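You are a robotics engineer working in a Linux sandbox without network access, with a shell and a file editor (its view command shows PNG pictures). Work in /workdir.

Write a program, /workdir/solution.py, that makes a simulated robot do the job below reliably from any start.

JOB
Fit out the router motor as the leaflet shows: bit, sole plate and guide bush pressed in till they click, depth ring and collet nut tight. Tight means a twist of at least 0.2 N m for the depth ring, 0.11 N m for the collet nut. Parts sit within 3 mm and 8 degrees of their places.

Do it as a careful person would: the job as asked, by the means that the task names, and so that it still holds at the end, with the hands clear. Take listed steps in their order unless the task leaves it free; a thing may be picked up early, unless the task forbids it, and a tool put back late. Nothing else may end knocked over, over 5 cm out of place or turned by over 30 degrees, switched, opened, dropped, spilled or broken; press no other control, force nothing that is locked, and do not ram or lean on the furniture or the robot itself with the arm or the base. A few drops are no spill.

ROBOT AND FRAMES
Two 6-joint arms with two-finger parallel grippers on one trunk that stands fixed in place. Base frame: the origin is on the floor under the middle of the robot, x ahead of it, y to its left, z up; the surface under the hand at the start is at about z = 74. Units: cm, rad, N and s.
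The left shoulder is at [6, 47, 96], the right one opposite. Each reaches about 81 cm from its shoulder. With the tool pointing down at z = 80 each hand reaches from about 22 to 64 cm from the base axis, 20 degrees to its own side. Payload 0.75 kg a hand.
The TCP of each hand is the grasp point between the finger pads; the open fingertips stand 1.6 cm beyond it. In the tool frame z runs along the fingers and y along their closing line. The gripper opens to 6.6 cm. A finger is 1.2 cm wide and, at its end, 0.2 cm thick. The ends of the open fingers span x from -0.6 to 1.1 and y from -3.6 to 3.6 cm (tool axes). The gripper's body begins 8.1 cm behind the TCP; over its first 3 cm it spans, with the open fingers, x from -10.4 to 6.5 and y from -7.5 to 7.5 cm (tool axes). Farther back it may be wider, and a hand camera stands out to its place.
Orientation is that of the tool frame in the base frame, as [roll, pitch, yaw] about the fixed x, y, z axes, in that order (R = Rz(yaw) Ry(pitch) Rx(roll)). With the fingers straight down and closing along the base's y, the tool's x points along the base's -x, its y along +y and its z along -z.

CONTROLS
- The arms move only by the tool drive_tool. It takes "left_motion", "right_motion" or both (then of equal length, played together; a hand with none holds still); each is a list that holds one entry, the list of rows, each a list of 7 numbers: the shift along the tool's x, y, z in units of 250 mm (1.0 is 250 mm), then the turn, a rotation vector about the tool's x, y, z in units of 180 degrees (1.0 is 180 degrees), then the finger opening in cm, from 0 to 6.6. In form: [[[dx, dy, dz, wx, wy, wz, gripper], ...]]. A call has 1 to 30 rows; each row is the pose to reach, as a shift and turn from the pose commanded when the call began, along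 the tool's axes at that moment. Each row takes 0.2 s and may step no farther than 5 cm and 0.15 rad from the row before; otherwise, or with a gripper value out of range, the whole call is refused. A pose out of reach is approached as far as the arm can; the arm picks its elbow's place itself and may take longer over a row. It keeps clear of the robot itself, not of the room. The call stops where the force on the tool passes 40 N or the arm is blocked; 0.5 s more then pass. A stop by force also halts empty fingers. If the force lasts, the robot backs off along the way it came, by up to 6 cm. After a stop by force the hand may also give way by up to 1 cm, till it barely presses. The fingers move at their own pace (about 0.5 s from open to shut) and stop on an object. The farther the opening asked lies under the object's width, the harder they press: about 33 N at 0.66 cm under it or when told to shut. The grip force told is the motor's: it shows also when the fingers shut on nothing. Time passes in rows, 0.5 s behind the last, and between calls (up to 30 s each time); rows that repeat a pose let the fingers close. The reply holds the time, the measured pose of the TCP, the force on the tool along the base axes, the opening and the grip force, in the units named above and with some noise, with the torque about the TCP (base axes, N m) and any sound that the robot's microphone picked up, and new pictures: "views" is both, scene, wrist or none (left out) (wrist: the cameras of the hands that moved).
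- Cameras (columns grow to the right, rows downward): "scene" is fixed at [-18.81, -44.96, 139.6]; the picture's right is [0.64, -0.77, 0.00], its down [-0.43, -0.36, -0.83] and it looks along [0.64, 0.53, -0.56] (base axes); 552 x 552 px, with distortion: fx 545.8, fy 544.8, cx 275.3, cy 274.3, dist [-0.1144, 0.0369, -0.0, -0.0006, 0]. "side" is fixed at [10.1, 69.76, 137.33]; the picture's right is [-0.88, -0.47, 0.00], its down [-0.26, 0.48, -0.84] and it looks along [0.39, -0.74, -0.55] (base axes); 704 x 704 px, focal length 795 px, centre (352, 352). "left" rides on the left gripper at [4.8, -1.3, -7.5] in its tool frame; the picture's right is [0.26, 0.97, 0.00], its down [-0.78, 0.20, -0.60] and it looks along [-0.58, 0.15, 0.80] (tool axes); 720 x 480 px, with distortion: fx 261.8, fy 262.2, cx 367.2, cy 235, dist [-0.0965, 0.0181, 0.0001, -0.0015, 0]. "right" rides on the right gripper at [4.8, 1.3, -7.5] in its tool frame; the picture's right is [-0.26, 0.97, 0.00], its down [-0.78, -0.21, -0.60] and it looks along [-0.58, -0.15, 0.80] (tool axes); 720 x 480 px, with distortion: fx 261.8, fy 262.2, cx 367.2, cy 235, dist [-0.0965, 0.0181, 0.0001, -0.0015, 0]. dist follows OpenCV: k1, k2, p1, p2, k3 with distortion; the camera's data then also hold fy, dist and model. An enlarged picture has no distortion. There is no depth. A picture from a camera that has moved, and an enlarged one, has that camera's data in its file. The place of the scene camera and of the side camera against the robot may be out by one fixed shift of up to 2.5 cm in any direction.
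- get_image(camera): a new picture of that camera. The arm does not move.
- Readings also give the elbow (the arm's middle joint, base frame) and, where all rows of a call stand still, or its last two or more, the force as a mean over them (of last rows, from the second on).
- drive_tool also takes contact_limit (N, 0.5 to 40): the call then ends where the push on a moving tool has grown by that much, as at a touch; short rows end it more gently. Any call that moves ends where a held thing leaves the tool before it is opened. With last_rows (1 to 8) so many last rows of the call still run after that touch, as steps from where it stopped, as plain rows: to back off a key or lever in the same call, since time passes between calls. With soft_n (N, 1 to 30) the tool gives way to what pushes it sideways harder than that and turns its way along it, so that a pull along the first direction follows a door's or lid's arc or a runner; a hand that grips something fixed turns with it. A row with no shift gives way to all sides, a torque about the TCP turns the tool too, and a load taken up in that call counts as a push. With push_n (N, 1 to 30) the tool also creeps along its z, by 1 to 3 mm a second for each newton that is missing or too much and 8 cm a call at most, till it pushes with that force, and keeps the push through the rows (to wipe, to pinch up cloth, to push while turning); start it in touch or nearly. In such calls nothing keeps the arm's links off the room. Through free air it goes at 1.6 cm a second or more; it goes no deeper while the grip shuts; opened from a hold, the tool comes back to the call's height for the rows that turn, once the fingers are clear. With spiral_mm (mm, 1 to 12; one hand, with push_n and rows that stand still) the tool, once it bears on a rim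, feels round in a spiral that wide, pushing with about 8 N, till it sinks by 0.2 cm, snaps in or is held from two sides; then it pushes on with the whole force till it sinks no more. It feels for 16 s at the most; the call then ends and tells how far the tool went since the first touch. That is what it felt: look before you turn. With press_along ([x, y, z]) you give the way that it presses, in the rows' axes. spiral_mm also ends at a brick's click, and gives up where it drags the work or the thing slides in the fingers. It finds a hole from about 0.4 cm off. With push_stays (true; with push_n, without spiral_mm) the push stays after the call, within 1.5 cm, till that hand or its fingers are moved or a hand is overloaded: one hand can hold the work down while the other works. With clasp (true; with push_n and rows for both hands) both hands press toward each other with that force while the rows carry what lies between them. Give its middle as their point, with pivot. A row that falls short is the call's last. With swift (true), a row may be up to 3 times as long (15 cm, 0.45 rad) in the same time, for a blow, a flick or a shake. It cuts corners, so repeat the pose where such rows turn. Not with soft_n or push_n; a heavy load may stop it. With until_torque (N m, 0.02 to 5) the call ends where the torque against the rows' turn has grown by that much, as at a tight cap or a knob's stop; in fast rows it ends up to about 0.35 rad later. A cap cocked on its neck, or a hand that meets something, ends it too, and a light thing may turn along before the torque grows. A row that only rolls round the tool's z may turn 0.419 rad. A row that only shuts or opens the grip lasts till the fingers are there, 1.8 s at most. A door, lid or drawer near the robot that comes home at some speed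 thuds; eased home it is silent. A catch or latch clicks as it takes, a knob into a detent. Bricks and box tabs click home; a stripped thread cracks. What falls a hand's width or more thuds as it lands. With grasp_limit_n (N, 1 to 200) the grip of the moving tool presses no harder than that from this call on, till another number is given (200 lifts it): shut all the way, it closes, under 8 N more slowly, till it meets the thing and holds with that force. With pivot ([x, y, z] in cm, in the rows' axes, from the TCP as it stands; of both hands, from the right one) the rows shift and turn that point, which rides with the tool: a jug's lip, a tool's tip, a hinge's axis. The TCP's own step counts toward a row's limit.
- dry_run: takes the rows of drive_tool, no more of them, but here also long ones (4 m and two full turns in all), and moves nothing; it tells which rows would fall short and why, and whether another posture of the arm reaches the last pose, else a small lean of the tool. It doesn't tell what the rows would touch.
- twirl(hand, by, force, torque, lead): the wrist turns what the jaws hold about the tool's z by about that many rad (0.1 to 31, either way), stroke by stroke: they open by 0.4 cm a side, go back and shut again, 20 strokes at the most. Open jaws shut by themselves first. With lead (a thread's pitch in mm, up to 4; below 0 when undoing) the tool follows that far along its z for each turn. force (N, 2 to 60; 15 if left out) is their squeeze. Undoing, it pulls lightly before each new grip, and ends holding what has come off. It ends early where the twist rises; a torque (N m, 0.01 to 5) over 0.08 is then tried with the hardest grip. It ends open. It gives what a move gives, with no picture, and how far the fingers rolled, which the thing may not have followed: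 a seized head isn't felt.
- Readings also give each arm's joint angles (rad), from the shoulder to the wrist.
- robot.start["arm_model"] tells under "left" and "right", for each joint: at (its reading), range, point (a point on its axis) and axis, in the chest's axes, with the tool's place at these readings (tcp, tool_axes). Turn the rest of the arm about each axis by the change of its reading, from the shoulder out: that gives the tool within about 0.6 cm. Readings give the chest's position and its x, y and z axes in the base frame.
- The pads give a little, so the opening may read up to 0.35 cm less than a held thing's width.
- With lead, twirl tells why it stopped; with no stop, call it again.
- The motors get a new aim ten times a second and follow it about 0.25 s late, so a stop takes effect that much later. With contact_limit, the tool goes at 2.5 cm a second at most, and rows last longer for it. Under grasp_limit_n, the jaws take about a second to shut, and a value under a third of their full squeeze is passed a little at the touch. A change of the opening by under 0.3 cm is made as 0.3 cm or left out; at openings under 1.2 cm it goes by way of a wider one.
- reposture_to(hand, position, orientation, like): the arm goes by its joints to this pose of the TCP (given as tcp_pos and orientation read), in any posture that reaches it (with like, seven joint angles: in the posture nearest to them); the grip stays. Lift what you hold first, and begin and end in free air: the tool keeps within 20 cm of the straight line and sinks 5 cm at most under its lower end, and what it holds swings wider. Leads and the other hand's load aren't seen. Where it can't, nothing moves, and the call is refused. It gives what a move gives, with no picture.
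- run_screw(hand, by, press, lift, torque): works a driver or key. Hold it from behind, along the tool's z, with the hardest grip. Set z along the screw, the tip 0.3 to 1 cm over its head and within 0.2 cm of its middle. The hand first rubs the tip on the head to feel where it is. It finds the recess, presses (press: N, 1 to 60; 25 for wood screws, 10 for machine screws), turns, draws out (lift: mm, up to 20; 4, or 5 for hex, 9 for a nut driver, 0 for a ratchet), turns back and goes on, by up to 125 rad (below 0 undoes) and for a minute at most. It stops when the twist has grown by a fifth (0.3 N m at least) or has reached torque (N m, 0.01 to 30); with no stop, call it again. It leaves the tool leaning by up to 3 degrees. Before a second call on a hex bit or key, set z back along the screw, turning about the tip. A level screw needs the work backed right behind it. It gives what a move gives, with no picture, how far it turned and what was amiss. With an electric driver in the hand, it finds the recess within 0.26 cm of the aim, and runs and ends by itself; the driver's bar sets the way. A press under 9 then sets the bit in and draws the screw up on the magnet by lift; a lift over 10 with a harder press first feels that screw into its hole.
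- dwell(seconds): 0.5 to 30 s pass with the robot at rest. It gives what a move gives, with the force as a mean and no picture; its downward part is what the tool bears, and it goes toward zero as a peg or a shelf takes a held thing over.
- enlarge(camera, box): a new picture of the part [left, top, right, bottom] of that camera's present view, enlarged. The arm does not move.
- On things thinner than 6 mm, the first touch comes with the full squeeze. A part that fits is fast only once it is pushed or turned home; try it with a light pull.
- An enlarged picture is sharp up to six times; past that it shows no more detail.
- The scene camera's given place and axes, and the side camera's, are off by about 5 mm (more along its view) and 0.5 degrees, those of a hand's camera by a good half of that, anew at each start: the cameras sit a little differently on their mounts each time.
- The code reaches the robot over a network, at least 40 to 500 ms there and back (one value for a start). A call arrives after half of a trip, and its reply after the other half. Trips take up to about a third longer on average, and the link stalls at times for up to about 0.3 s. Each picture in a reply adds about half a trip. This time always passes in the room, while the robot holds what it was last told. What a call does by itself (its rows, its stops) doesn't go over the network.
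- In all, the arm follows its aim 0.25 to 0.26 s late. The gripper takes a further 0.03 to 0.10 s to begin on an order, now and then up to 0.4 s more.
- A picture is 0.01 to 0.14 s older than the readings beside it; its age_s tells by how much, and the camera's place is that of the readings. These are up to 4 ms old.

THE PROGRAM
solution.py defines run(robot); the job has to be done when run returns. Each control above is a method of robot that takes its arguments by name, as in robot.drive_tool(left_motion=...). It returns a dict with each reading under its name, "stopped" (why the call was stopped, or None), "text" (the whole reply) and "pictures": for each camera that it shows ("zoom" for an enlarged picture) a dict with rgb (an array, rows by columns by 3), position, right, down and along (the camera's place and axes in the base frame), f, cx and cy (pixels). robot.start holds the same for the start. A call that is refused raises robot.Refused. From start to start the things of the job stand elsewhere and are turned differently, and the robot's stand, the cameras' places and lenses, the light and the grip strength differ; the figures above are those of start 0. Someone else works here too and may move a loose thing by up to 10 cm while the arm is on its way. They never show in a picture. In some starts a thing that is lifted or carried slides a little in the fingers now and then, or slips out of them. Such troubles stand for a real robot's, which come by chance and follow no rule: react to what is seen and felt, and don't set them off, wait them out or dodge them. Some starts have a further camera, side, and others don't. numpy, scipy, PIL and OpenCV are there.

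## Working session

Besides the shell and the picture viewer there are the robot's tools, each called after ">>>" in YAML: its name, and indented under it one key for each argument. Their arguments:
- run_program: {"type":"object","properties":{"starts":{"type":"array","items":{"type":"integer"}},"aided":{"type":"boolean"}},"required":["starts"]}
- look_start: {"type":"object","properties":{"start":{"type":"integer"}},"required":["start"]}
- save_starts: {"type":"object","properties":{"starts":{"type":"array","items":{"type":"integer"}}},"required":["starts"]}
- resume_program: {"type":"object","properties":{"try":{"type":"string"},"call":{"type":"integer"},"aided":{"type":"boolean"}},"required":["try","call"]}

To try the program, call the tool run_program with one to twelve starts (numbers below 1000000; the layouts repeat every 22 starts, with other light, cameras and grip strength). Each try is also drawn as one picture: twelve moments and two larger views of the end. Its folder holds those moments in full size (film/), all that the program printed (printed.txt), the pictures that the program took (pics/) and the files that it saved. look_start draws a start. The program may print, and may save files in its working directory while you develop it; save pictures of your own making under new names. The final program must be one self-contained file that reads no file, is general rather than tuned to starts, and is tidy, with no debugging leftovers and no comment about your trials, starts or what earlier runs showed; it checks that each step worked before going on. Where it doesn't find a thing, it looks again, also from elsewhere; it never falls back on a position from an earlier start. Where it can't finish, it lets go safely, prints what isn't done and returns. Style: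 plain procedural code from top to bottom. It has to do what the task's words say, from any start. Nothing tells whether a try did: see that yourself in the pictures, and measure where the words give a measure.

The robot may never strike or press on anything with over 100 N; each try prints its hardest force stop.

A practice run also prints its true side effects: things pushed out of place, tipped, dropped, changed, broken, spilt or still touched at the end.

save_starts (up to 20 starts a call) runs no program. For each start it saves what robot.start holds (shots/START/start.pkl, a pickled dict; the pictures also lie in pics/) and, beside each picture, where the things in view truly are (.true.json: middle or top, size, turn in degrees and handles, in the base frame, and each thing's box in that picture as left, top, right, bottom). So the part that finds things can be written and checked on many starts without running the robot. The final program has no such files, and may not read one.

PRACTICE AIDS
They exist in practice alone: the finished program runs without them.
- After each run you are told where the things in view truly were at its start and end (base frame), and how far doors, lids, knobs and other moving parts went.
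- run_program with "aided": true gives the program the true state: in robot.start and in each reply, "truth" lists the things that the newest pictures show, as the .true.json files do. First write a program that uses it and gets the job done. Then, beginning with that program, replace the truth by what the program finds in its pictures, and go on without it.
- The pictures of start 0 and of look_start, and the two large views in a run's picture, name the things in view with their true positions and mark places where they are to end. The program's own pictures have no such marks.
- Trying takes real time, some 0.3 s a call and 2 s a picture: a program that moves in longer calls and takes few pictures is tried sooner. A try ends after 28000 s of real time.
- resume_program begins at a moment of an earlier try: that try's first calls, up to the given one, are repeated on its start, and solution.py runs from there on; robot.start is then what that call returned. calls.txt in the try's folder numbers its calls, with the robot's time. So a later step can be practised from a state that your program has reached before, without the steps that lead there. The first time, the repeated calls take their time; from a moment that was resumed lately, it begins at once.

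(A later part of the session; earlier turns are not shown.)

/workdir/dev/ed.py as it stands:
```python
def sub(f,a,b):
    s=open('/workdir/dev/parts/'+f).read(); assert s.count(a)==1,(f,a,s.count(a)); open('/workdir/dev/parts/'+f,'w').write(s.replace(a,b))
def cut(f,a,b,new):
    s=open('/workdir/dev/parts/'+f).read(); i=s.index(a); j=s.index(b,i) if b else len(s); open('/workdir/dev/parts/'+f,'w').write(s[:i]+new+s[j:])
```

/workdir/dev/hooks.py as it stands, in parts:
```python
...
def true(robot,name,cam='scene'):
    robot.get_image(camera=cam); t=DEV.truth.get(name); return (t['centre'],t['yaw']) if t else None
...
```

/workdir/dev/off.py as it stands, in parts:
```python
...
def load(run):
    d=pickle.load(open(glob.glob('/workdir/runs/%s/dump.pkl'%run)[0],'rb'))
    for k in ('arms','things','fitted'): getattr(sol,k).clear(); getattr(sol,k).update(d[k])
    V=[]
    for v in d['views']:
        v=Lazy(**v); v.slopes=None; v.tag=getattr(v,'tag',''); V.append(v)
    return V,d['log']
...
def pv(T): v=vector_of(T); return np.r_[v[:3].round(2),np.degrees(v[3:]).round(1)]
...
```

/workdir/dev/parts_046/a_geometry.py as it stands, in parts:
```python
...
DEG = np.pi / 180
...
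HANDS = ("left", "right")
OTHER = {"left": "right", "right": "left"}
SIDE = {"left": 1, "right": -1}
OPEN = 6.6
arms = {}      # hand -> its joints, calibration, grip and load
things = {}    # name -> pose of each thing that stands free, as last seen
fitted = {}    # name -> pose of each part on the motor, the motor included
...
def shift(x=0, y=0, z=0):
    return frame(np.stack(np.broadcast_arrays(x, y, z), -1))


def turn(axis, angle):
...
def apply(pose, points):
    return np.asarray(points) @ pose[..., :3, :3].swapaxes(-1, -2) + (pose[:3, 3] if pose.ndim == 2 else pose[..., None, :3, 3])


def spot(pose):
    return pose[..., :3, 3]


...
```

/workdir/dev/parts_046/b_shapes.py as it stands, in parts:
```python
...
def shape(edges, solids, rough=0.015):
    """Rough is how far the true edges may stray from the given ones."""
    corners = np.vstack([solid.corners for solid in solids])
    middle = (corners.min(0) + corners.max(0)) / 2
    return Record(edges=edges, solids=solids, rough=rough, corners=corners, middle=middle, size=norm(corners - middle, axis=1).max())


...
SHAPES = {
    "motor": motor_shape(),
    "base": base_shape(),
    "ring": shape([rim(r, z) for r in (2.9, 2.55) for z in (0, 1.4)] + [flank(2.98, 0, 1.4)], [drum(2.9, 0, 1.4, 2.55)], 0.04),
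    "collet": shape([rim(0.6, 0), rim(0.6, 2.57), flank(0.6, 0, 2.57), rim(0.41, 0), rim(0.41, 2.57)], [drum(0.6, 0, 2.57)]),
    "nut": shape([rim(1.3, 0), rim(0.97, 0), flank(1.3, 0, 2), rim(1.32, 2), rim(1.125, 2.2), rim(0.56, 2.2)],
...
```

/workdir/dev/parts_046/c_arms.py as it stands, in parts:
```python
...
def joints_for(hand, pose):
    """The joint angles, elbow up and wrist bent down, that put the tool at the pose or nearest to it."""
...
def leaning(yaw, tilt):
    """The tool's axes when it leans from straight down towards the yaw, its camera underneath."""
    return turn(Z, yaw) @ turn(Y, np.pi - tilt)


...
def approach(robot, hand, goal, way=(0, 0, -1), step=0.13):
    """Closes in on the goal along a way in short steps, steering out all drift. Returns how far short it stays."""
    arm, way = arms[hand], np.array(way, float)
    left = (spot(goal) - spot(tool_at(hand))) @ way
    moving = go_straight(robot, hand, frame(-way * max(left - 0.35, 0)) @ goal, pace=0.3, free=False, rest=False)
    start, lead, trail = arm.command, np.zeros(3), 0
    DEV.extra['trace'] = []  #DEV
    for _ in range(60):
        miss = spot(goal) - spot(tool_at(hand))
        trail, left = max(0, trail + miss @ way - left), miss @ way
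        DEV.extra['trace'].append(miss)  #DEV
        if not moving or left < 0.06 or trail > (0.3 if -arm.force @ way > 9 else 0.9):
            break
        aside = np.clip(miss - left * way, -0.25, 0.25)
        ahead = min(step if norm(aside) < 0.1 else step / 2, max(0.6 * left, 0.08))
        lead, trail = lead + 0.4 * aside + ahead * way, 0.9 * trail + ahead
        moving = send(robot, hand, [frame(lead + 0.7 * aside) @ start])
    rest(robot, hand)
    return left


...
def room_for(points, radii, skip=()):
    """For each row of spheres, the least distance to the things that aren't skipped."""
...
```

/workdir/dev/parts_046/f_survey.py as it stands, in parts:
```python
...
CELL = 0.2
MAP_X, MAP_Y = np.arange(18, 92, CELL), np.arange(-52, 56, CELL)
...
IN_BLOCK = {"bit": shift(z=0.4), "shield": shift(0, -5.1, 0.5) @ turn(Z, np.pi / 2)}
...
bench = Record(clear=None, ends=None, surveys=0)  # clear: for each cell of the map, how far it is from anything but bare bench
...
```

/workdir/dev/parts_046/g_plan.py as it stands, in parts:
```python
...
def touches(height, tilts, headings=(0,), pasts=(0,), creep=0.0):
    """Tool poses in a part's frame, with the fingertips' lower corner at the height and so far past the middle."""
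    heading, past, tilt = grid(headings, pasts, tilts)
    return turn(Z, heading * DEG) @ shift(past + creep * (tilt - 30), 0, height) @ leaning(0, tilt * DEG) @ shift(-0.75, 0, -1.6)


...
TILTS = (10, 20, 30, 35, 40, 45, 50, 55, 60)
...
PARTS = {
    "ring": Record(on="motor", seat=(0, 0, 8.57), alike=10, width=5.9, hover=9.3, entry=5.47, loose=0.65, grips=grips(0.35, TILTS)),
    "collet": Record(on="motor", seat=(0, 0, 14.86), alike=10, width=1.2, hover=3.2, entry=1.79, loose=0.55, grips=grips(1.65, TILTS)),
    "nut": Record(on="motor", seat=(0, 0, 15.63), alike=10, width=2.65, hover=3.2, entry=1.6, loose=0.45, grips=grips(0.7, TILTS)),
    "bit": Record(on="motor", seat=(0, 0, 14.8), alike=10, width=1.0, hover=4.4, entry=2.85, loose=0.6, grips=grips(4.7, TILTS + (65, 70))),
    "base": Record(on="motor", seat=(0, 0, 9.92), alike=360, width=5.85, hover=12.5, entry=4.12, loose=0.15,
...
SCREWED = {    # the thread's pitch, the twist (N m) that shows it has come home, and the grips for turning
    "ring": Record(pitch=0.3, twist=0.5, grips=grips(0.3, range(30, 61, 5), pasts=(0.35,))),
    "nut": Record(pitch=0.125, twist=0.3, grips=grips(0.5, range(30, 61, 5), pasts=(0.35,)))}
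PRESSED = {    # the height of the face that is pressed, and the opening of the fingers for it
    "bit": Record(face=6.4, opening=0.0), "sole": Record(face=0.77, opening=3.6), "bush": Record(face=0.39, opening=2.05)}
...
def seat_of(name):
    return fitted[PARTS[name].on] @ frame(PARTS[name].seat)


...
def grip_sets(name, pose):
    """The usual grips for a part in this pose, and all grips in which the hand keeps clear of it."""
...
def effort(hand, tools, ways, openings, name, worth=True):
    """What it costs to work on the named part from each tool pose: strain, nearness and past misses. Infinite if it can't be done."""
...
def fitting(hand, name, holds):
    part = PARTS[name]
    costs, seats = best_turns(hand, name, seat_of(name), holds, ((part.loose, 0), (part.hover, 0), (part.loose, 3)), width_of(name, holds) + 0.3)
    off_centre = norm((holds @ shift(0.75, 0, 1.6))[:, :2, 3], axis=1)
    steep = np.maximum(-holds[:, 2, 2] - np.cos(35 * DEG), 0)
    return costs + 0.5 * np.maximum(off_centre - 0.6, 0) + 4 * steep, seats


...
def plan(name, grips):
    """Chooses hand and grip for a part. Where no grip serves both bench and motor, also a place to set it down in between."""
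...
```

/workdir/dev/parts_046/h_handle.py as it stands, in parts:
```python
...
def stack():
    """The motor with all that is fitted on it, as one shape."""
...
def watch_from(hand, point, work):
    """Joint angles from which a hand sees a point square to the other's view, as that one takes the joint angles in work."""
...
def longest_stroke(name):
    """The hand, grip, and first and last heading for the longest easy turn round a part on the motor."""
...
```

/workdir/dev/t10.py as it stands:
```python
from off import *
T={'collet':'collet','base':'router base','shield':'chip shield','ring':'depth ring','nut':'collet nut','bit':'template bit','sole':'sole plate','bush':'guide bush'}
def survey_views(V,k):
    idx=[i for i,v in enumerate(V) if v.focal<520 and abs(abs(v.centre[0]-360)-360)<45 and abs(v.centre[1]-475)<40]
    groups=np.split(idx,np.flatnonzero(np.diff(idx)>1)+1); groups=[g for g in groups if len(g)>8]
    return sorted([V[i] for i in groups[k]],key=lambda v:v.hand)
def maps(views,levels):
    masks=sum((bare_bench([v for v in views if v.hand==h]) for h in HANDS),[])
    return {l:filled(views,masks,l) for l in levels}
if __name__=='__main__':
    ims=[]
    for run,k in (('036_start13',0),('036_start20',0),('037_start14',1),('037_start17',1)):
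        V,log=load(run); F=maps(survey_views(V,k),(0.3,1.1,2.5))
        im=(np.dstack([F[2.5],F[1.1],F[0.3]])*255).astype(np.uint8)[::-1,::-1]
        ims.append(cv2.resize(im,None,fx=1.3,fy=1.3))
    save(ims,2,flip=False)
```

```bash
cd /workdir/dev && cat > e.py <<'E'
from ed import *
sub('c_arms.py','''        if not moving or left < 0.06 or trail > (0.3 if -arm.force @ way > 9 else 0.9):
''','''        push = -arm.force @ way
        if not moving or left < 0.06 or trail > 0.3 and push > 9 or trail > 0.9 and push > 2.5:
''')
E
python e.py; python build.py full.py; sed -n '/^def approach/,/^def bear_down/p' parts/c_arms.py; cat > t27.py <<'E'
import glob,re,pickle,numpy as np
np.set_printoptions(suppress=True,precision=1,linewidth=200)
# force readings in runs of single-row sends that precede a put down
for f in sorted(glob.glob('/workdir/runs/04[36]_start*/log.txt')):
    rows=[(int(l.split()[0][1:]),l.split('] ',1)[-1]) for l in open(f) if '] down [' in l]
    if rows:
        log=pickle.load(open(f.replace('log.txt','dump.pkl'),'rb'))['log']
        for n,b in rows: print(f.split('/')[-2],b.strip()[:60],np.array([l['force'][2] for l in log if l['kind']=='send' and n-9<=l['call']<n]))
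E
timeout 500 python t27.py
```

```text
def approach(robot, hand, goal, way=(0, 0, -1), step=0.13):
    """Closes in on the goal along a way in short steps, steering out all drift. Returns how far short it stays."""
    arm, way = arms[hand], np.array(way, float)
    left = (spot(goal) - spot(tool_at(hand))) @ way
    moving = go_straight(robot, hand, frame(-way * max(left - 0.35, 0)) @ goal, pace=0.3, free=False, rest=False)
    start, lead, trail = arm.command, np.zeros(3), 0
    DEV.extra['trace'] = []  #DEV
    for _ in range(60):
        miss = spot(goal) - spot(tool_at(hand))
        trail, left = max(0, trail + miss @ way - left), miss @ way
        DEV.extra['trace'].append(miss)  #DEV
        push = -arm.force @ way
        if not moving or left < 0.06 or trail > 0.3 and push > 9 or trail > 0.9 and push > 2.5:
            break
        aside = np.clip(miss - left * way, -0.25, 0.25)
        ahead = min(step if norm(aside) < 0.1 else step / 2, max(0.6 * left, 0.08))
        lead, trail = lead + 0.4 * aside + ahead * way, 0.9 * trail + ahead
        moving = send(robot, hand, [frame(lead + 0.7 * aside) @ start])
    rest(robot, hand)
    return left


def bear_down(robot, hand, most):
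043_start100 down [ 0.09 -0.11 -0.11 -0.1  -0.3   0.5 ] [-2.6  1.9 -0.7] [ 0.  -0.2  0.  -0.1  3.2  7.9  7.5  9.  12.1]
043_start100 down [-0.1   0.15  0.04  0.1   0.3  -0.7 ] [0.3 0.8 2. ] [3.5 3.8 5.8 6.7 5.6 6.9 7.6 7.6 9.1]
043_start100 down [-0.16  0.01  0.03  0.1  -0.    0.1 ] [-1.1  0.8  4. ] [-0.2  0.7  1.1  1.   0.8  3.7  4.7  8.7 11.9]
043_start105 down [-0.29  0.01  0.11 -0.    0.4  -0.3 ] [-1.3 -1.2  0.1] [0.3 0.7 0.3 1.5 2.8 6.6 7.6 8.3 9.1]
043_start106 down [-0.22  0.03  0.09 -0.2   0.7  -0.4 ] [-1.4  4.   0. ] [ 3.1  4.2  4.6  2.7  4.4  5.4  5.   7.8 11.2]
043_start106 down [ 0.03  0.14 -0.01  1.8  -0.1  -0.2 ] [-0.6  0.6 -0.5] [ 6.7  7.4  6.9  7.5  7.3  8.1  6.9  8.1 10.6]
043_start107 down [-0.09 -0.05  0.04 -0.1   0.3   0.5 ] [-3.4  2.6 -1.1] [ 0.   0.5  0.2  0.2  2.9  4.8  8.3  8.7 10.1]
043_start107 down [ 0.24  0.02  0.55  0.1  -1.1   0.  ] [ 0.   1.8 -1. ] [-0.5  0.   3.5  4.8  6.2  6.9  6.3  8.1  9.8]
043_start109 down [-0.28  0.02  0.35  0.1   0.7  -0.  ] [-2.1  5.  -0.7] [1.4 0.8 2.1 2.3 2.5 3.6 4.8 7.8 9.5]
046_start144 down [-0.15  0.13  0.22  0.7   0.1   0.2 ] [ 0.5 -0.4  0.2] [0.5 0.5 0.2 1.3 2.7 2.4 9.  8.5 9.8]
046_start149 down [-0.13 -0.01  0.08 -0.   -0.   -0.7 ] [0.6 0.  1.7] [ 0.2  0.7  0.3  0.8  1.   1.4  5.5  6.4 10.9]
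046_start150 down [-0.2   0.11  0.1  -0.1   1.   -0.4 ] [ 1.4 -1.8  2.3] [ 1.6  2.5  2.   4.7  2.2  4.3  3.4  5.  10.3]
046_start150 down [-0.    0.12  0.07  1.1  -0.    0.2 ] [-1.6  3.6  0.8] [ 5.1  7.6  6.9  6.5  4.9  6.2  8.8  8.4 11.4]
046_start153 down [-0.2   0.01  0.23 -0.    1.4  -0.5 ] [ 1.  -1.4  2.8] [ 6.6  5.9  7.1  5.2  9.   7.6  7.8  8.3 11.3]
```

>>> run_program:
  starts: [154,155,156,157,158,159,160,161,162,164,165,166]

```text
start 154: the program ran to its end; ended at 1372 s after 1026 calls; force stops 0; side effects: none; picture: runs/047_start154/film.png
truly, at the start (base frame, cm): collet middle [40.4, -30.8, 75.3], turned -179.0 degrees; router base middle [31.2, 23.6, 78.8], turned 74.0 degrees; chip shield middle [47.0, -24.7, 76.9], turned -3.0 degrees; depth ring middle [32.5, -0.5, 74.7], turned 117.0 degrees; collet nut middle [33.2, -14.1, 75.1], turned -5.0 degrees; template bit middle [47.2, -19.7, 77.6], turned -93.0 degrees; sole plate middle [47.4, 30.1, 75.8], turned -51.0 degrees; guide bush middle [31.4, -26.0, 74.7], turned -121.0 degrees; collet block middle [47.2, -19.7, 74.9], turned -93.0 degrees
truly, at the end (base frame, cm): collet middle [47.5, -1.0, 90.1], turned 128.0 degrees; router base middle [47.5, -1.0, 88.7], turned -91.0 degrees; chip shield middle [45.0, -1.0, 90.5], turned 89.0 degrees; depth ring middle [47.5, -1.0, 83.2], turned -133.0 degrees; collet nut middle [47.5, -1.0, 90.7], turned 17.0 degrees; template bit middle [47.5, -1.0, 92.1], turned -18.0 degrees; sole plate middle [47.5, -1.0, 93.4], turned -91.0 degrees; guide bush middle [47.5, -1.0, 94.0], turned -158.0 degrees; sole rest middle [47.4, 30.1, 74.7], turned -51.0 degrees; collet block middle [47.2, -19.8, 74.9], turned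 -93.0 degrees
The router is fitted out.

start 155: the program ran to its end; ended at 1491 s after 1004 calls; force stops 0; side effects: none; picture: runs/047_start155/film.png
truly, at the start (base frame, cm): collet middle [32.6, -4.7, 75.3], turned -22.0 degrees; router base middle [38.8, 28.2, 78.8], turned 55.0 degrees; chip shield middle [50.6, -16.7, 76.9], turned -3.0 degrees; depth ring middle [41.6, -8.2, 74.7], turned -176.0 degrees; collet nut middle [32.5, 13.2, 75.1], turned -135.0 degrees; template bit middle [50.9, -11.7, 77.6], turned -93.0 degrees; sole plate middle [57.1, 39.5, 75.8], turned -91.0 degrees; guide bush middle [34.4, 7.6, 74.7], turned -168.0 degrees; collet block middle [50.9, -11.7, 74.9], turned -93.0 degrees
truly, at the end (base frame, cm): collet middle [47.5, 9.0, 90.1], turned 83.0 degrees; router base middle [47.5, 9.1, 88.7], turned -90.0 degrees; chip shield middle [45.1, 9.0, 90.5], turned 90.0 degrees; depth ring middle [47.5, 9.0, 83.2], turned 170.0 degrees; collet nut middle [47.5, 9.0, 90.7], turned 177.0 degrees; template bit middle [47.5, 9.1, 92.0], turned -140.0 degrees; sole plate middle [47.5, 9.1, 93.4], turned -90.0 degrees; guide bush middle [47.5, 9.1, 94.0], turned 155.0 degrees; sole rest middle [57.1, 39.5, 74.7], turned -91.0 degrees; collet block middle [50.9, -11.7, 74.9], turned -94.0 degrees; scrap tray middle [49.0, -59.5, 75.2], turned -90.0 degrees
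The router is fitted out.

start 156: the program ran to its end; ended at 1750 s after 1124 calls; force stops 0; side effects: none; picture: runs/047_start156/film.png
truly, at the start (base frame, cm): collet middle [30.4, -3.4, 75.3], turned -26.0 degrees; router base middle [66.5, 28.8, 78.8], turned -117.0 degrees; chip shield middle [36.8, -27.0, 76.9], turned -11.0 degrees; depth ring middle [49.2, 15.3, 74.7], turned 114.0 degrees; collet nut middle [46.7, -15.1, 75.1], turned -36.0 degrees; template bit middle [37.8, -22.1, 77.6], turned -101.0 degrees; sole plate middle [50.2, 32.1, 75.8], turned -65.0 degrees; guide bush middle [33.2, -9.7, 74.7], turned 0.0 degrees; collet block middle [37.8, -22.1, 74.9], turned -101.0 degrees; sole rest middle [50.2, 32.1, 74.7], turned -65.0 degrees
truly, at the end (base frame, cm): collet middle [47.5, -1.0, 90.1], turned 8.0 degrees; router base middle [47.5, -1.0, 88.7], turned -91.0 degrees; chip shield middle [45.0, -0.9, 90.5], turned 90.0 degrees; depth ring middle [47.5, -1.0, 83.2], turned 75.0 degrees; collet nut middle [47.5, -1.0, 90.7], turned -131.0 degrees; template bit middle [47.5, -1.0, 92.0], turned -28.0 degrees; sole plate middle [47.5, -1.0, 93.4], turned 89.0 degrees; guide bush middle [47.5, -1.0, 94.0], turned 12.0 degrees; collet block middle [37.6, -22.1, 74.9], turned -101.0 degrees; sole rest middle [50.2, 32.1, 74.7], turned -65.0 degrees
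The router is fitted out.

start 157: the program ran to its end; ended at 1499 s after 906 calls; force stops 0; side effects: none; picture: runs/047_start157/film.png
truly, at the start (base frame, cm): collet middle [35.2, -27.9, 75.3], turned 80.0 degrees; router base middle [33.4, 6.1, 78.8], turned 153.0 degrees; chip shield middle [50.6, -26.1, 76.9], turned 10.0 degrees; depth ring middle [49.1, 15.4, 74.7], turned -33.0 degrees; collet nut middle [63.6, -34.6, 75.1], turned -97.0 degrees; template bit middle [49.7, -21.1, 77.6], turned -80.0 degrees; sole plate middle [48.4, 31.1, 75.8], turned -75.0 degrees; guide bush middle [37.7, -21.3, 74.7], turned 123.0 degrees; sole rest middle [48.4, 31.1, 74.7], turned -75.0 degrees; collet block middle [49.7, -21.1, 74.9], turned -80.0 degrees; leaflet middle [69.8, 3.7, 87.3], turned -90.0 degrees
truly, at the end (base frame, cm): collet middle [47.5, -1.0, 90.1], turned 61.0 degrees; router base middle [47.5, -1.0, 88.7], turned -89.0 degrees; chip shield middle [45.0, -1.0, 90.5], turned 91.0 degrees; depth ring middle [47.5, -1.0, 83.2], turned -48.0 degrees; collet nut middle [47.5, -1.0, 90.7], turned -98.0 degrees; template bit middle [47.5, -1.0, 92.0], turned -120.0 degrees; sole plate middle [47.5, -1.0, 93.4], turned -90.0 degrees; guide bush middle [47.5, -1.0, 94.0], turned 162.0 degrees; sole rest middle [48.4, 31.1, 74.7], turned -75.0 degrees; collet block middle [49.5, -21.2, 74.9], turned -80.0 degrees
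truly, parts that move: door lever turns from 0 (shut) to 40 (open) degrees: -0 at the start, -0 to -0 on the way, -0 at the end
The router is fitted out.

start 158: the program ran to its end; ended at 1275 s after 985 calls; force stops 0; side effects: none; picture: runs/047_start158/film.png
truly, at the start (base frame, cm): collet middle [32.3, -4.1, 75.3], turned 22.0 degrees; router base middle [34.1, 25.1, 78.8], turned 76.0 degrees; chip shield middle [45.0, -26.0, 76.9], turned 0.0 degrees; depth ring middle [30.3, 10.0, 74.7], turned -145.0 degrees; collet nut middle [31.8, -16.5, 75.1], turned -152.0 degrees; template bit middle [45.0, -21.0, 77.6], turned -90.0 degrees; sole plate middle [47.9, 31.8, 75.8], turned -77.0 degrees; guide bush middle [34.9, -23.5, 74.7], turned -173.0 degrees; collet block middle [45.0, -21.0, 74.9], turned -90.0 degrees; leaflet middle [61.2, 3.7, 87.3], turned -93.0 degrees; sole rest middle [47.9, 31.8, 74.7], turned -77.0 degrees
truly, at the end (base frame, cm): collet middle [42.5, -1.0, 90.1], turned 20.0 degrees; router base middle [42.5, -1.0, 88.7], turned -90.0 degrees; chip shield middle [40.0, -1.1, 90.5], turned 90.0 degrees; depth ring middle [42.5, -1.0, 83.2], turned -152.0 degrees; collet nut middle [42.5, -1.0, 90.7], turned 144.0 degrees; template bit middle [42.5, -1.0, 92.0], turned -70.0 degrees; sole plate middle [42.5, -1.0, 93.4], turned -91.0 degrees; guide bush middle [42.5, -1.0, 94.0], turned -68.0 degrees; sole rest middle [47.9, 31.8, 74.7], turned -77.0 degrees; collet block middle [45.0, -21.0, 74.9], turned -90.0 degrees
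The router is fitted out.

start 159: the program ran to its end; ended at 1558 s after 1061 calls; force stops 0; side effects: none; picture: runs/047_start159/film.png
truly, at the start (base frame, cm): collet middle [56.5, 19.0, 75.3], turned 56.0 degrees; router base middle [46.0, 20.0, 78.8], turned 178.0 degrees; chip shield middle [44.5, -18.6, 76.9], turned 2.0 degrees; depth ring middle [40.3, 33.7, 74.7], turned -45.0 degrees; collet nut middle [49.6, -32.7, 75.1], turned -170.0 degrees; template bit middle [44.3, -13.6, 77.6], turned -88.0 degrees; sole plate middle [50.8, 32.5, 75.8], turned -88.0 degrees; guide bush middle [37.8, 12.8, 74.7], turned -35.0 degrees; collet block middle [44.3, -13.6, 74.9], turned -88.0 degrees; sole rest middle [50.8, 32.5, 74.7], turned -88.0 degrees; leaflet middle [70.7, 1.7, 87.3], turned -90.0 degrees
truly, at the end (base frame, cm): collet middle [52.5, 4.0, 90.1], turned 148.0 degrees; router base middle [52.5, 4.0, 88.7], turned -89.0 degrees; chip shield middle [50.0, 4.0, 90.5], turned 91.0 degrees; depth ring middle [52.5, 4.0, 83.2], turned -25.0 degrees; collet nut middle [52.5, 4.0, 90.7], turned -70.0 degrees; template bit middle [52.5, 4.0, 92.0], turned -7.0 degrees; sole plate middle [52.5, 4.0, 93.4], turned -90.0 degrees; guide bush middle [52.5, 4.0, 94.0], turned -75.0 degrees; sole rest middle [50.8, 32.5, 74.7], turned -88.0 degrees; collet block middle [44.3, -13.6, 74.9], turned -88.0 degrees
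The router is fitted out.

start 160: the program ran to its end; ended at 1562 s after 1138 calls; force stops 0; side effects: none; picture: runs/047_start160/film.png
truly, at the start (base frame, cm): collet middle [31.1, -6.9, 75.3], turned -8.0 degrees; router base middle [33.1, 4.9, 78.8], turned 106.0 degrees; chip shield middle [45.4, -24.6, 76.9], turned -5.0 degrees; depth ring middle [37.3, 23.9, 74.7], turned 120.0 degrees; collet nut middle [32.9, -25.2, 75.1], turned -7.0 degrees; template bit middle [45.9, -19.6, 77.6], turned -95.0 degrees; sole plate middle [49.7, 18.7, 75.8], turned -58.0 degrees; guide bush middle [35.6, -31.4, 74.7], turned -75.0 degrees; collet block middle [45.9, -19.6, 74.9], turned -95.0 degrees; sole rest middle [49.7, 18.7, 74.7], turned -58.0 degrees
truly, at the end (base frame, cm): collet middle [47.6, -1.0, 90.1], turned -55.0 degrees; router base middle [47.5, -1.0, 88.7], turned -90.0 degrees; chip shield middle [45.0, -1.0, 90.5], turned 90.0 degrees; depth ring middle [47.5, -1.0, 83.2], turned 169.0 degrees; collet nut middle [47.5, -1.0, 90.7], turned 167.0 degrees; template bit middle [47.5, -1.0, 92.1], turned -56.0 degrees; sole plate middle [47.5, -1.0, 93.4], turned -91.0 degrees; guide bush middle [47.5, -1.0, 94.0], turned -108.0 degrees; collet block middle [45.7, -19.6, 74.9], turned -95.0 degrees; sole rest middle [49.7, 18.7, 74.7], turned -58.0 degrees
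The router is fitted out.

start 161: the program ran to its end; ended at 1350 s after 1032 calls; force stops 0; side effects: none; picture: runs/047_start161/film.png
truly, at the start (base frame, cm): collet middle [43.8, -16.3, 75.3], turned -72.0 degrees; router base middle [46.1, 21.6, 78.8], turned 108.0 degrees; chip shield middle [55.2, -16.8, 76.9], turned -7.0 degrees; depth ring middle [56.2, 27.1, 74.7], turned -124.0 degrees; collet nut middle [46.3, -8.5, 75.1], turned -41.0 degrees; template bit middle [55.8, -11.8, 77.6], turned -97.0 degrees; sole plate middle [55.5, 40.8, 75.8], turned -85.0 degrees; guide bush middle [42.6, 9.2, 74.7], turned -171.0 degrees; collet block middle [55.8, -11.8, 74.9], turned -97.0 degrees
truly, at the end (base frame, cm): collet middle [52.5, 9.0, 90.1], turned -138.0 degrees; router base middle [52.6, 9.0, 88.7], turned -89.0 degrees; chip shield middle [50.1, 9.0, 90.5], turned 91.0 degrees; depth ring middle [52.5, 9.0, 83.2], turned -49.0 degrees; collet nut middle [52.5, 9.0, 90.7], turned -91.0 degrees; template bit middle [52.5, 9.0, 92.0], turned -40.0 degrees; sole plate middle [52.6, 9.0, 93.4], turned -89.0 degrees; guide bush middle [52.6, 9.0, 94.0], turned -168.0 degrees; sole rest middle [55.5, 40.8, 74.7], turned -85.0 degrees
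The router is fitted out.

start 162: the program ran to its end; ended at 1321 s after 1010 calls; force stops 0; side effects: none; picture: runs/047_start162/film.png
truly, at the start (base frame, cm): collet middle [46.6, 20.5, 75.3], turned 38.0 degrees; router base middle [34.9, -10.4, 78.8], turned -104.0 degrees; chip shield middle [45.4, -13.6, 76.9], turned 5.0 degrees; depth ring middle [37.0, 24.7, 74.7], turned -4.0 degrees; collet nut middle [29.9, 12.9, 75.1], turned -121.0 degrees; template bit middle [44.9, -8.6, 77.6], turned -85.0 degrees; sole plate middle [44.6, 36.5, 75.8], turned -100.0 degrees; guide bush middle [26.0, -1.6, 74.7], turned 62.0 degrees; collet block middle [44.9, -8.6, 74.9], turned -85.0 degrees; sole rest middle [44.6, 36.5, 74.7], turned -100.0 degrees; leaflet middle [63.0, 12.8, 87.3], turned -92.0 degrees
truly, at the end (base frame, cm): collet middle [42.5, 9.0, 90.1], turned 118.0 degrees; router base middle [42.6, 9.0, 88.7], turned -90.0 degrees; chip shield middle [40.0, 9.0, 90.5], turned 90.0 degrees; depth ring middle [42.5, 9.0, 83.2], turned -155.0 degrees; collet nut middle [42.5, 9.0, 90.7], turned 174.0 degrees; template bit middle [42.5, 9.0, 92.0], turned -100.0 degrees; sole plate middle [42.6, 9.0, 93.4], turned -90.0 degrees; guide bush middle [42.6, 9.0, 94.0], turned 69.0 degrees; sole rest middle [44.6, 36.5, 74.7], turned -100.0 degrees; collet block middle [44.9, -8.6, 74.9], turned -85.0 degrees; scrap tray middle [44.0, -59.5, 75.2], turned -90.0 degrees
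The router is fitted out.

start 164: the program ran to its end; ended at 1411 s after 1049 calls; force stops 0; side effects: none; picture: runs/047_start164/film.png
truly, at the start (base frame, cm): collet middle [38.2, 9.2, 75.3], turned 19.0 degrees; router base middle [37.0, -0.4, 78.8], turned -61.0 degrees; chip shield middle [48.8, -24.8, 76.9], turned -21.0 degrees; depth ring middle [41.2, 18.4, 74.7], turned -178.0 degrees; collet nut middle [50.6, 15.7, 75.1], turned 24.0 degrees; template bit middle [50.6, -20.1, 77.6], turned -111.0 degrees; sole plate middle [46.9, 30.3, 75.8], turned -109.0 degrees; guide bush middle [40.3, -14.2, 74.7], turned -138.0 degrees; sole rest middle [46.9, 30.3, 74.7], turned -109.0 degrees; collet block middle [50.6, -20.1, 74.9], turned -111.0 degrees
truly, at the end (base frame, cm): collet middle [52.5, 4.0, 90.1], turned 91.0 degrees; router base middle [52.5, 3.9, 88.7], turned -90.0 degrees; chip shield middle [50.0, 3.9, 90.5], turned 90.0 degrees; depth ring middle [52.5, 4.0, 83.2], turned 177.0 degrees; collet nut middle [52.5, 4.0, 90.7], turned 88.0 degrees; template bit middle [52.5, 4.0, 92.0], turned -161.0 degrees; sole plate middle [52.5, 3.9, 93.4], turned -90.0 degrees; guide bush middle [52.5, 3.9, 94.0], turned 161.0 degrees; sole rest middle [46.9, 30.3, 74.7], turned -109.0 degrees; collet block middle [50.4, -20.2, 74.9], turned -110.0 degrees
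The router is fitted out.

start 165: the program ran to its end; ended at 1653 s after 1066 calls; force stops 0; side effects: none; picture: runs/047_start165/film.png
truly, at the start (base frame, cm): collet middle [38.0, -8.1, 75.3], turned -58.0 degrees; router base middle [36.8, -16.6, 78.8], turned -46.0 degrees; chip shield middle [50.8, -26.2, 76.9], turned 1.0 degrees; depth ring middle [41.0, 13.4, 74.7], turned 62.0 degrees; collet nut middle [33.3, -7.4, 75.1], turned 92.0 degrees; template bit middle [50.7, -21.2, 77.6], turned -89.0 degrees; sole plate middle [51.7, 25.1, 75.8], turned -75.0 degrees; guide bush middle [39.2, -28.8, 74.7], turned 57.0 degrees; collet block middle [50.7, -21.2, 74.9], turned -89.0 degrees; sole rest middle [51.7, 25.1, 74.7], turned -75.0 degrees; leaflet middle [68.3, 3.5, 87.3], turned -93.0 degrees
truly, at the end (base frame, cm): collet middle [47.5, -1.0, 90.1], turned -75.0 degrees; router base middle [47.5, -1.1, 88.7], turned -90.0 degrees; chip shield middle [45.0, -1.1, 90.5], turned 90.0 degrees; depth ring middle [47.5, -1.0, 83.2], turned -53.0 degrees; collet nut middle [47.5, -1.0, 90.7], turned 104.0 degrees; template bit middle [47.5, -1.0, 92.0], turned -110.0 degrees; sole plate middle [47.5, -1.1, 93.4], turned -90.0 degrees; guide bush middle [47.5, -1.1, 94.0], turned 15.0 degrees; sole rest middle [51.7, 25.1, 74.7], turned -75.0 degrees; collet block middle [50.6, -21.3, 74.9], turned -89.0 degrees
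truly, parts that move: door lever turns from 0 (shut) to 40 (open) degrees: -0 at the start, -0 to -0 on the way, -0 at the end
The router is fitted out.

start 166: the program ran to its end; ended at 1509 s after 1138 calls; force stops 0; side effects: none; picture: runs/047_start166/film.png
truly, at the start (base frame, cm): collet middle [48.7, -15.0, 75.3], turned -153.0 degrees; router base middle [42.8, 24.6, 78.8], turned 24.0 degrees; chip shield middle [55.8, -22.2, 76.9], turned 5.0 degrees; depth ring middle [46.2, 13.0, 74.7], turned 113.0 degrees; collet nut middle [46.7, 5.2, 75.1], turned 171.0 degrees; template bit middle [55.4, -17.2, 77.6], turned -85.0 degrees; sole plate middle [59.6, 27.2, 75.8], turned -109.0 degrees; guide bush middle [56.7, -33.5, 74.7], turned -82.0 degrees; collet block middle [55.4, -17.2, 74.9], turned -85.0 degrees; sole rest middle [59.6, 27.2, 74.7], turned -109.0 degrees
truly, at the end (base frame, cm): collet middle [57.5, 4.0, 90.1], turned -94.0 degrees; router base middle [57.4, 4.0, 88.7], turned -90.0 degrees; chip shield middle [55.0, 4.0, 90.5], turned 89.0 degrees; depth ring middle [57.5, 4.0, 83.2], turned 73.0 degrees; collet nut middle [57.5, 4.0, 90.7], turned 15.0 degrees; template bit middle [57.5, 4.0, 92.0], turned -19.0 degrees; sole plate middle [57.4, 4.0, 93.4], turned -90.0 degrees; guide bush middle [57.4, 4.0, 94.0], turned -122.0 degrees; sole rest middle [59.6, 27.2, 74.7], turned -109.0 degrees; collet block middle [55.3, -17.1, 74.9], turned -85.0 degrees
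The router is fitted out.
```

```bash
cd /workdir/dev && cp -r parts parts_047 && python brief.py 047 | grep -v "^$" | sed 's/{@[0-9]* load 0\.[678][0-9] slip [^}]*}//g; s/drive_tool \[.*held thing left[^}]*}/DROP}/' | tr -d '\n' | sed 's/== /\n== /g; s/  */ /g' | cut -c1-700
```

```text
== 154 0 The router is fitted out. [1026 t=1372] end, real 1637 s @73 SURVEY @73 ring 0.6 left 50 ~ 0.2 0.8 1.0 @282 collet 1.2 right 35 @334 nut 0.7 left 50 ~ 0.2 0.3 0.4 @644 bit 0.0 right 35 p6 base:l50 shield:r35 sole:l40 p23 @937 bush 1.2 right 35 p21
== 155 1 The router is fitted out. [1004 t=1491] end, real 1603 s @73 SURVEY @73 ring 0.6 left 40 ~ 0.3 1.2 0.5 collet:l50 @326 nut 0.7 right 50 ~ 0.5 0.3 @602 bit 0.0 right 55 p15 base:l35 @762 shield 0.3 right 55 sole:l40 p23 @894 bush 0.9 right 50 {@919 load 0.53 slip [-0.02, -0.02, 0.05, -2.4, 1.1, 0.0]} p20
== 156 2 The router is fitted out. [1124 t=1749] end, real 1809 s @73 SURVEY @73 ring 0.6 left 45 ~ 0.2 0.1 0.2 1.1 0.9 @305 collet 1.1 left 50 {@357 short 0.53} @386 nut 0.6 right 45 ~ 0.3 0.3 @654 bit 0.0 right 35 p17 base:l50 shield:r35 @897 sole 1.6 left 40 {@912 DROP} {i 0.75 50,33,75} @958 SURVEY @958 sole 2.6 left 35 {@977 load 0.52 slip [0.03, -0.12, 0.08, -0.5, 2.5, -0.1]} {@980 load 0.54 slip [-0.18, -0.25, -0.16, 0.1, -2.4, -0.1]} {@1003 load 0.51 slip [-0.17, 0.13, -0.15, 0.1, 0.2, 0.1]} p22 @1039 bush 0.9 left 50 p22
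== 157 3 The router is fitted out. [906 t=1499] end, real 1646 s @74 SURVEY @74 ring 0.6 left 45 ~ 0.7 1.2 @268 collet 1.3 right 35 @313 nut 0.6 right 50 ~ 0.4 0.5 bit:r35 p11 base:l50 shield:r30 @747 sole 1.7 left 40 p22 @813 bush 1.0 right 35 p24
== 158 4 The router is fitted out. [985 t=1275] end, real 1560 s @73 SURVEY @73 ring 0.6 right 40 ~ 0.6 0.9 @268 collet 1.1 right 40 @317 nut 0.7 right 35 ~ 0.4 0.4 @583 bit 0.0 right 35 p13 base:l35 shield:r35 sole:l35 p23 @873 bush 1.1 right 35 {@916 short 0.55} p18
== 159 5 The router is fitted out. [1061 t=1558] end, real 1718 s @73 SURVEY @73 ring 0.7 left 35 0.1 0.1 0.2 ~ 0.7 0.7 @302 collet 1.2 left 50 {@320 DROP} {i 0.74 57,19,74} @364 SURVEY @364 collet 1.2 left 45 @409 nut 0.7 right 45 ~ 0.2 0.5 0.4 @688 bit 0.0 right 50 p12 base:l50 @850 shield 0.6 right 50 sole:l50 p26 @974 bush 1.0 left 35 p22
== 160 6 The router is fitted out. [1138 t=1562] end, real 1867 s{i 0.75 38,24,74} @77 SURVEY @77 ring 0.7 left 35 ~ 0.2 0.1 0.6 1.0 collet:r40 @331 nut 0.9 right 35 ~ 0.2 0.3 0.3 @624 bit 0.0 right 35 {@703 short 0.43} p16 @765 base 2.8 left 45 via bench {@785 put down at [40. 14. 73.79 0. 0. 90. ]} @811 base 0.7 left 45 {@813 look 0.30} {i 0.78 43,12,74} @857 SURVEY base:l45 shield:r35 sole:l45 p24 @1053 bush 1.2 right 35 p25
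== 161 7 The router is fitted out. [1032 t=1350] end, real 1513 s @72 SURVEY @72 ring 0.6 left 40 ~ 0.5 0.8 1.3 collet:r55 @347 nut 0.7 left 55 ~ 0.4 0.3 @612 bit 0.1 right 65 p13 @702 base 2.8 left 35 via bench {@722 put down at [ 38. 16. 73.8 0. 0. -40. ]} base:l40 @797 shield 0.6 right 65 sole:l40 p20 @940 bush 0.9 left 45 p21
== 162 8 The router is fitted out. [1010 t=1321] end, real 1489 s @73 SURVEY @73 ring 0.7 left 35 ~ 0.4 1.2 1.0 collet:l40 @356 nut 0.7 right 45 ~ 0.2 0.4 0.4 @625 bit 0.0 right 45 p13 base:l35 shield:r45 sole:l35 p23 @924 bush 0.9 left 45 p24
== 164 10 The router is fitted out. [1049 t=1411] end, real 1686 s @73 SURVEY @73 ring 0.6 left 35 ~ 0.7 0.9 collet:l40 @378 nut 0.6 left 45 ~ 0.3 0.4 0.4 bit:r50 p11 base:r65 @831 shield 0.4 right 55 sole:l45 p23 @957 bush 1.0 right 45 p24
== 165 11 The router is fitted out. [1066 t=1652] end, real 1745 s @72 SURVEY @72 ring 0.6 left 40 ~ 0.4 0.6 1.1 @305 collet 1.2 left 35 @350 nut 0.6 left 50 {@354 look 0.15} {i 0.72 35,0,74} @398 SURVEY @398 nut 0.7 left 45 ~ 0.4 0.4 @657 bit 0.0 right 35 p8 base:l50 shield:r35 sole:l45 p16 @957 bush 1.0 right 35 {@999 short 0.68} p23
== 166 12 The router is fitted out. [1138 t=1509] end, real 1688 s @73 SURVEY @73 ring 0.6 left 45 ~ 1.1 0.5 collet:r60 @349 nut 0.6 left 50 ~ 0.2 0.3 0.3 @693 bit 0.1 right 60 p19 base:l55 @886 shield 2.2 right 65 @941 sole 5.0 left 30 via bench {@960 put down at [ 42. -10. 73.85 -0. -0. -170.} sole:l55 p25 @1046 bush 1.1 right 55 p22
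```

```bash
cd /workdir/dev && cat t19.py | head -50; cat off.py | head -40; python - <<'E'
import json,glob,numpy as np
rows={}
for s in range(22):
    seen={}
    for f in glob.glob('/workdir/shots/%d/pics/*.true.json'%s):
        d=json.load(open(f)); d=d if isinstance(d,list) else d.get('things',d)
        for t in d: seen[t['name']]=t
    if s==0: print(list(seen.values())[0], list(seen))
    for k,t in seen.items(): rows.setdefault(k,[]).append((*(t.get('centre') or t.get('middle'))[:2],t.get('yaw',0)))
for k,v in rows.items(): v=np.array(v); print(k,len(v),v.min(0),v.max(0))
E
```

```text
from t10 import *
import time
CASES=(('041_start68','base'),('041_start74','base'),('041_start70','shield'),('041_start78','shield'),('040_start51','bit'),('040_start59','bit'))
def case(run,name):
    try: d=pickle.load(open('/workdir/tmp/case_%s.pkl'%run,'rb'))
    except FileNotFoundError:
        V,log=load(run); I=[l for l in log if l['kind']=='inspect' and l['name']==name and len(l['views'])]
        l=I[-1]; things.clear(); things.update(l['things']); things.pop(name,None); things[name]=recognise([V[i] for i in l['views']],name,l['poses'])[1]
        map_bench(survey_views(V,-1))
        d=dict(arms=dict(arms),things=dict(things),fitted=dict(fitted),clear=bench.clear,ends=bench.ends); pickle.dump(d,open('/workdir/tmp/case_%s.pkl'%run,'wb'))
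    for k in ('arms','things','fitted'): getattr(sol,k).clear(); getattr(sol,k).update(d[k])
    bench.clear,bench.ends=d['clear'],d['ends']
if __name__=='__main__':
  for run,name in CASES:
    case(run,name); G=all_grips(name); print('==',run,name,pv(things[name]),'axis',things[name][:3,Z].round(2),'motor',spot(fitted['motor']).round(1))
    for h in HANDS:
        c,P=picking(h,name,things[name],G); f=fitting(h,name,G)[0]
        print(h,'pick',[(i,round(c[i],1)) for i in np.flatnonzero(np.isfinite(c))][:14]); print('   fit',[(i,round(f[i],1)) for i in np.flatnonzero(np.isfinite(f)) if i>=len(PARTS[name].grips) or name=='base'][:14])
    t=time.time(); j=plan(name,G); print('plan',j and (j.cost,j.hand,j.place is not None),round(time.time()-t,1))
import sys,pickle,re,glob,importlib
sys.path.insert(0,'/workdir/dev')
import sol
from sol import *
from plot import grid as mosaic, plot
import cam
np.set_printoptions(suppress=True,precision=3,linewidth=220)
NAMES={'collet':'collet','base':'router base','shield':'chip shield','ring':'depth ring','nut':'collet nut','bit':'template bit','sole':'sole plate','bush':'guide bush','block':'collet block','leaflet':'leaflet'}
FOOT={'shield':74.5,'bit':74.4,'sole':75.4}
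def truth(s):
    th=cam.truth(s%22); out={}
    for k,n in NAMES.items():
        if n in th:
            t=th[n]; out[k]=shift(*t['centre'][:2],FOOT.get(k,74.))@turn(Z,(t['yaw']+90)*DEG)
    return out
class Lazy:
    def __init__(s,**k): s.__dict__.update(k)
    def __getattr__(s,k):
        if k=='image':
            s.image=cv2.imdecode(s.png,1).astype(np.float32); return s.image
        raise AttributeError(k)
def load(run):
    d=pickle.load(open(glob.glob('/workdir/runs/%s/dump.pkl'%run)[0],'rb'))
    for k in ('arms','things','fitted'): getattr(sol,k).clear(); getattr(sol,k).update(d[k])
    V=[]
    for v in d['views']:
        v=Lazy(**v); v.slopes=None; v.tag=getattr(v,'tag',''); V.append(v)
    return V,d['log']
sol.say=lambda *a:None
def pv(T): v=vector_of(T); return np.r_[v[:3].round(2),np.degrees(v[3:]).round(1)]
def bgr(v,scale=1): return cv2.resize(np.clip(v.image[:,:,::-1],0,255).astype(np.uint8),None,fx=scale,fy=scale,interpolation=cv2.INTER_CUBIC if scale>1 else cv2.INTER_AREA)
def draw(v,shape,T,screens=(),im=None,scale=1):
    if im is None: im=bgr(v,scale)
    P,uv,n=edges_in_view(v,shape,T,screens)
    if len(uv):
        o,w=changes_across(v,uv,n,4); k=(w*np.exp(-.5*o**2)).sum(1)
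        for p,a in zip(uv,k): cv2.circle(im,tuple(int(x) for x in ((p+.5)*scale-.5)*16),16,(0,255,0) if a>.15 else (255,0,255),-1,cv2.LINE_AA,4)
    return im
def save(ims,n,name='a',flip=True): cv2.imwrite('/workdir/tmp/%s.png'%name,mosaic([np.ascontiguousarray(i[::-1,::-1]) if flip else i for i in ims],n))
def show_measures(run,picks,scale=1,raw=False):
{'name': 'collet', 'centre': [40.4, -30.8, 75.3], 'size': [1.2, 1.1, 2.6], 'yaw': -179.0, 'tilt': 0, 'foot_top_z': [74.0, 76.6], 'box': [71, 96, 98, 111]} ['collet', 'router base', 'chip shield', 'depth ring', 'collet nut', 'template bit', 'sole plate', 'guide bush', 'collet block', 'leaflet', 'sole rest']
collet 22 [  29.3  -32.1 -179. ] [74.2 21.3 80. ]
router base 22 [  31.2  -16.6 -139. ] [ 66.5  45.2 178. ]
chip shield 22 [ 36.8 -34.  -21. ] [ 55.8 -13.6  26. ]
depth ring 22 [  30.3  -11.1 -178. ] [ 56.2  36.1 120. ]
collet nut 22 [  28.8  -36.4 -170. ] [ 63.6  25.5 171. ]
template bit 22 [  37.8  -29.  -111. ] [ 55.8  -8.6 -64. ]
sole plate 22 [  31.    15.6 -123. ] [ 59.6  40.8 -51. ]
guide bush 22 [  26.   -33.5 -173. ] [ 56.7  12.7 145. ]
collet block 22 [  37.8  -29.  -111. ] [ 55.8  -8.6 -64. ]
leaflet 13 [ 61.1  -7.8 -96. ] [ 75.6  17.5 -88. ]
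sole rest 16 [  31.    18.7 -123. ] [ 59.6  38.5 -51. ]
```

```bash
cd /workdir/dev && cat > t28.py <<'E'
# synthetic layouts: does every step have a plan?
from off import *
import time
d=pickle.load(open('/workdir/runs/047_start154/state_ring.pkl','rb')); arms.update(d['arms']); bench.ends=d['ends']
print('bench x', MAP_X[np.flatnonzero(d['ends'].any(1))[[0,-1]]], 'wall', spot(d['things']['wall']))
PARK={h:joints_for(h, shift(30, 34 * SIDE[h], 106) @ leaning(-0.4 * SIDE[h], 0.3)) for h in HANDS}
def gap(name,pose):
    c=SHAPES[name].corners; pts=np.vstack([c,(c+np.roll(c,1,0))/2,(c+np.roll(c,2,0))/2,(c+np.roll(c,4,0))/2,[SHAPES[name].middle]]); p=apply(pose,pts); p[:,2]=74.5
    return room_for(p[None],0.0)[0]
def layout(rng):
    things.clear(); fitted.clear()
    mx,my=rng.choice([42.5,47.5,52.5,57.5]),rng.choice([-11,-6,-1,4,9,14],p=[.08,.2,.22,.22,.2,.08])
    fitted['motor']=shift(mx,my,74); things['trunk']=np.eye(4); things['wall']=d['things']['wall']
    things['leaflet']=shift(mx+rng.uniform(17.5,22.5),my+rng.uniform(-8,12),74)@turn(Z,rng.uniform(-6,3)*DEG)
    for name in ('block','sole','base','ring','nut','collet','bush'):
        while True:
            far=rng.random()<.12
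            if name=='block': P=shift(mx+rng.uniform(-10,5),my-rng.uniform(14,26),74)@turn(Z,rng.uniform(-25,28)*DEG)
            elif name=='sole': P=shift(mx+rng.uniform(-12,10),my+rng.uniform(18,34),75.4)@turn(Z,rng.uniform(-35,40)*DEG)
            elif far: P=shift(rng.uniform(26,76),rng.uniform(-42,48),74)@turn(Z,rng.uniform(0,360)*DEG)
            else: P=shift(mx+rng.uniform(-19,4),my+rng.uniform(-30,30),74)@turn(Z,rng.uniform(0,360)*DEG)
            if gap(name,P)>1.5 and apply(P,SHAPES[name].corners)[:,0].min()>24: break
        things[name]=P
        if name=='sole': things['rest']=P@shift(z=-1.4)
    for n in IN_BLOCK: things[n]=things['block']@IN_BLOCK[n]
    cells=np.stack(np.meshgrid(MAP_X,MAP_Y,74.5,indexing='ij'),-1)[:,:,0]
    free=(room_for(cells.reshape(-1,1,3),0.0,('trunk',)).reshape(cells.shape[:2])>0.1)*(d['ends']>0)
    bench.clear=cv2.distanceTransform(free.astype(np.uint8),cv2.DIST_L2,3)*CELL
for seed in range(int(sys.argv[1]),int(sys.argv[2])):
    layout(np.random.default_rng(seed)); out=[]; t=time.time()
    for name in PARTS:
        for hop in range(3):
            for h in HANDS: arms[h].q,arms[h].opening,arms[h].load=PARK[h],OPEN,None
            job=next(filter(None,(plan(name,g) for g in grip_sets(name,things[name]))),None)
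            if not job: out.append('%s NONE at %s'%(name,pv(things[name])[[0,1,5]])); break
            if job.cost>7 or hop>1: out.append('%s cost %.1f hop %d at %s'%(name,job.cost,hop,pv(things[name])[[0,1,5]]))
            if job.place is None: break
            things[name]=job.place
        things.pop(name)
        if job and job.place is None:
            c,seats=fitting(job.hand,name,job.grip[None]); part=PARTS[name]
            work=joints_for(job.hand,np.array([seats[0]@shift(z=u)@job.grip for u in (part.entry,part.hover,part.loose)]))
            if watch_from(OTHER[job.hand],spot(seats[0])+(0,0,part.entry),work) is None: out.append(name+' NO POST')
        fitted[name]=seat_of(name)
        if name in SCREWED:
            s=longest_stroke(name)
            if s[0] is None or s[2]-s[3]<1.2: out.append('%s stroke %s'%(name,np.degrees(s[2]-s[3])))
        if name in PRESSED:
            holds=touches(PRESSED[name].face,TILTS,range(0,360,15)); c=min(effort(h,fitted[name]@holds,((0,0),(2.5,0)),PRESSED[name].opening,name).min() for h in HANDS)
            if c>3: out.append('%s press %.1f'%(name,c))
    if out: print(seed,spot(fitted['motor'])[:2],out,'%.0fs'%(time.time()-t),flush=True)
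E
(OMP_NUM_THREADS=1 timeout 540 python t28.py 0 60 > ../tmp/l0.txt 2>&1 &  OMP_NUM_THREADS=1 timeout 540 python t28.py 60 120 > ../tmp/l1.txt 2>&1; wait); cat ../tmp/l0.txt ../tmp/l1.txt | cut -c1-260
```

```text
bench x [26.  78.6] wall [79.2    0.    73.808]
2 [57.5 -1. ] ['shield cost 8.4 hop 0 at [ 56.1  -27.17 116.3 ]'] 2s
5 [52.5  9. ] ['shield cost 8.2 hop 0 at [ 47.76 -20.5  111.2 ]'] 3s
7 [57.5  9. ] ['shield cost 8.2 hop 0 at [ 49.09 -19.73 107.2 ]'] 4s
13 [57.5  9. ] ['shield cost 8.3 hop 0 at [ 50.   -19.54  69.4 ]'] 3s
15 [57.5  9. ] ['shield cost 8.3 hop 0 at [ 58.21 -14.24  89.2 ]'] 3s
19 [52.5 14. ] ['shield cost 8.3 hop 0 at [ 53.46 -11.51  81.5 ]'] 4s
20 [57.5 -1. ] ['shield cost 8.4 hop 0 at [ 50.03 -31.83 101.8 ]'] 5s
32 [57.5  4. ] ['shield cost 8.9 hop 0 at [ 63.66 -22.88 109.  ]'] 4s
39 [57.5  4. ] ['shield cost 8.3 hop 0 at [ 51.91 -17.38 114.8 ]'] 7s
50 [57.5  9. ] ['shield cost 8.2 hop 0 at [ 48.15 -16.76  86.3 ]'] 4s
53 [57.5  4. ] ['shield cost 8.3 hop 0 at [ 62.18 -22.81 117.9 ]'] 2s
55 [57.5  9. ] ['shield cost 8.3 hop 0 at [ 56.2  -21.11  68.6 ]'] 4s
58 [52.5  9. ] ['shield cost 8.2 hop 0 at [ 48.56 -16.34 114.9 ]'] 5s
59 [57.5  9. ] ['shield cost 8.1 hop 0 at [ 45.88 -21.48  70.5 ]'] 3s
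bench x [26.  78.6] wall [79.2    0.    73.808]
73 [57.5 -1. ] ['shield cost 8.5 hop 0 at [ 50.57 -24.51 111.2 ]'] 3s
76 [52.5 14. ] ['shield cost 8.4 hop 0 at [ 49.76 -16.57  76.8 ]'] 7s
82 [52.5  9. ] ['collet NONE at [ 44.41   7.37 -81.2 ]'] 4s
89 [57.5  9. ] ['shield cost 8.3 hop 0 at [ 58.35 -17.97  80.7 ]'] 2s
93 [57.5  4. ] ['sole NONE at [ 67.01  37.99 -23.8 ]'] 2s
96 [57.5  9. ] ['shield cost 8.7 hop 0 at [ 50.9  -21.22 113.2 ]'] 4s
100 [57.5  4. ] ['shield cost 8.3 hop 0 at [ 60.37 -25.92 101.5 ]'] 4s
```

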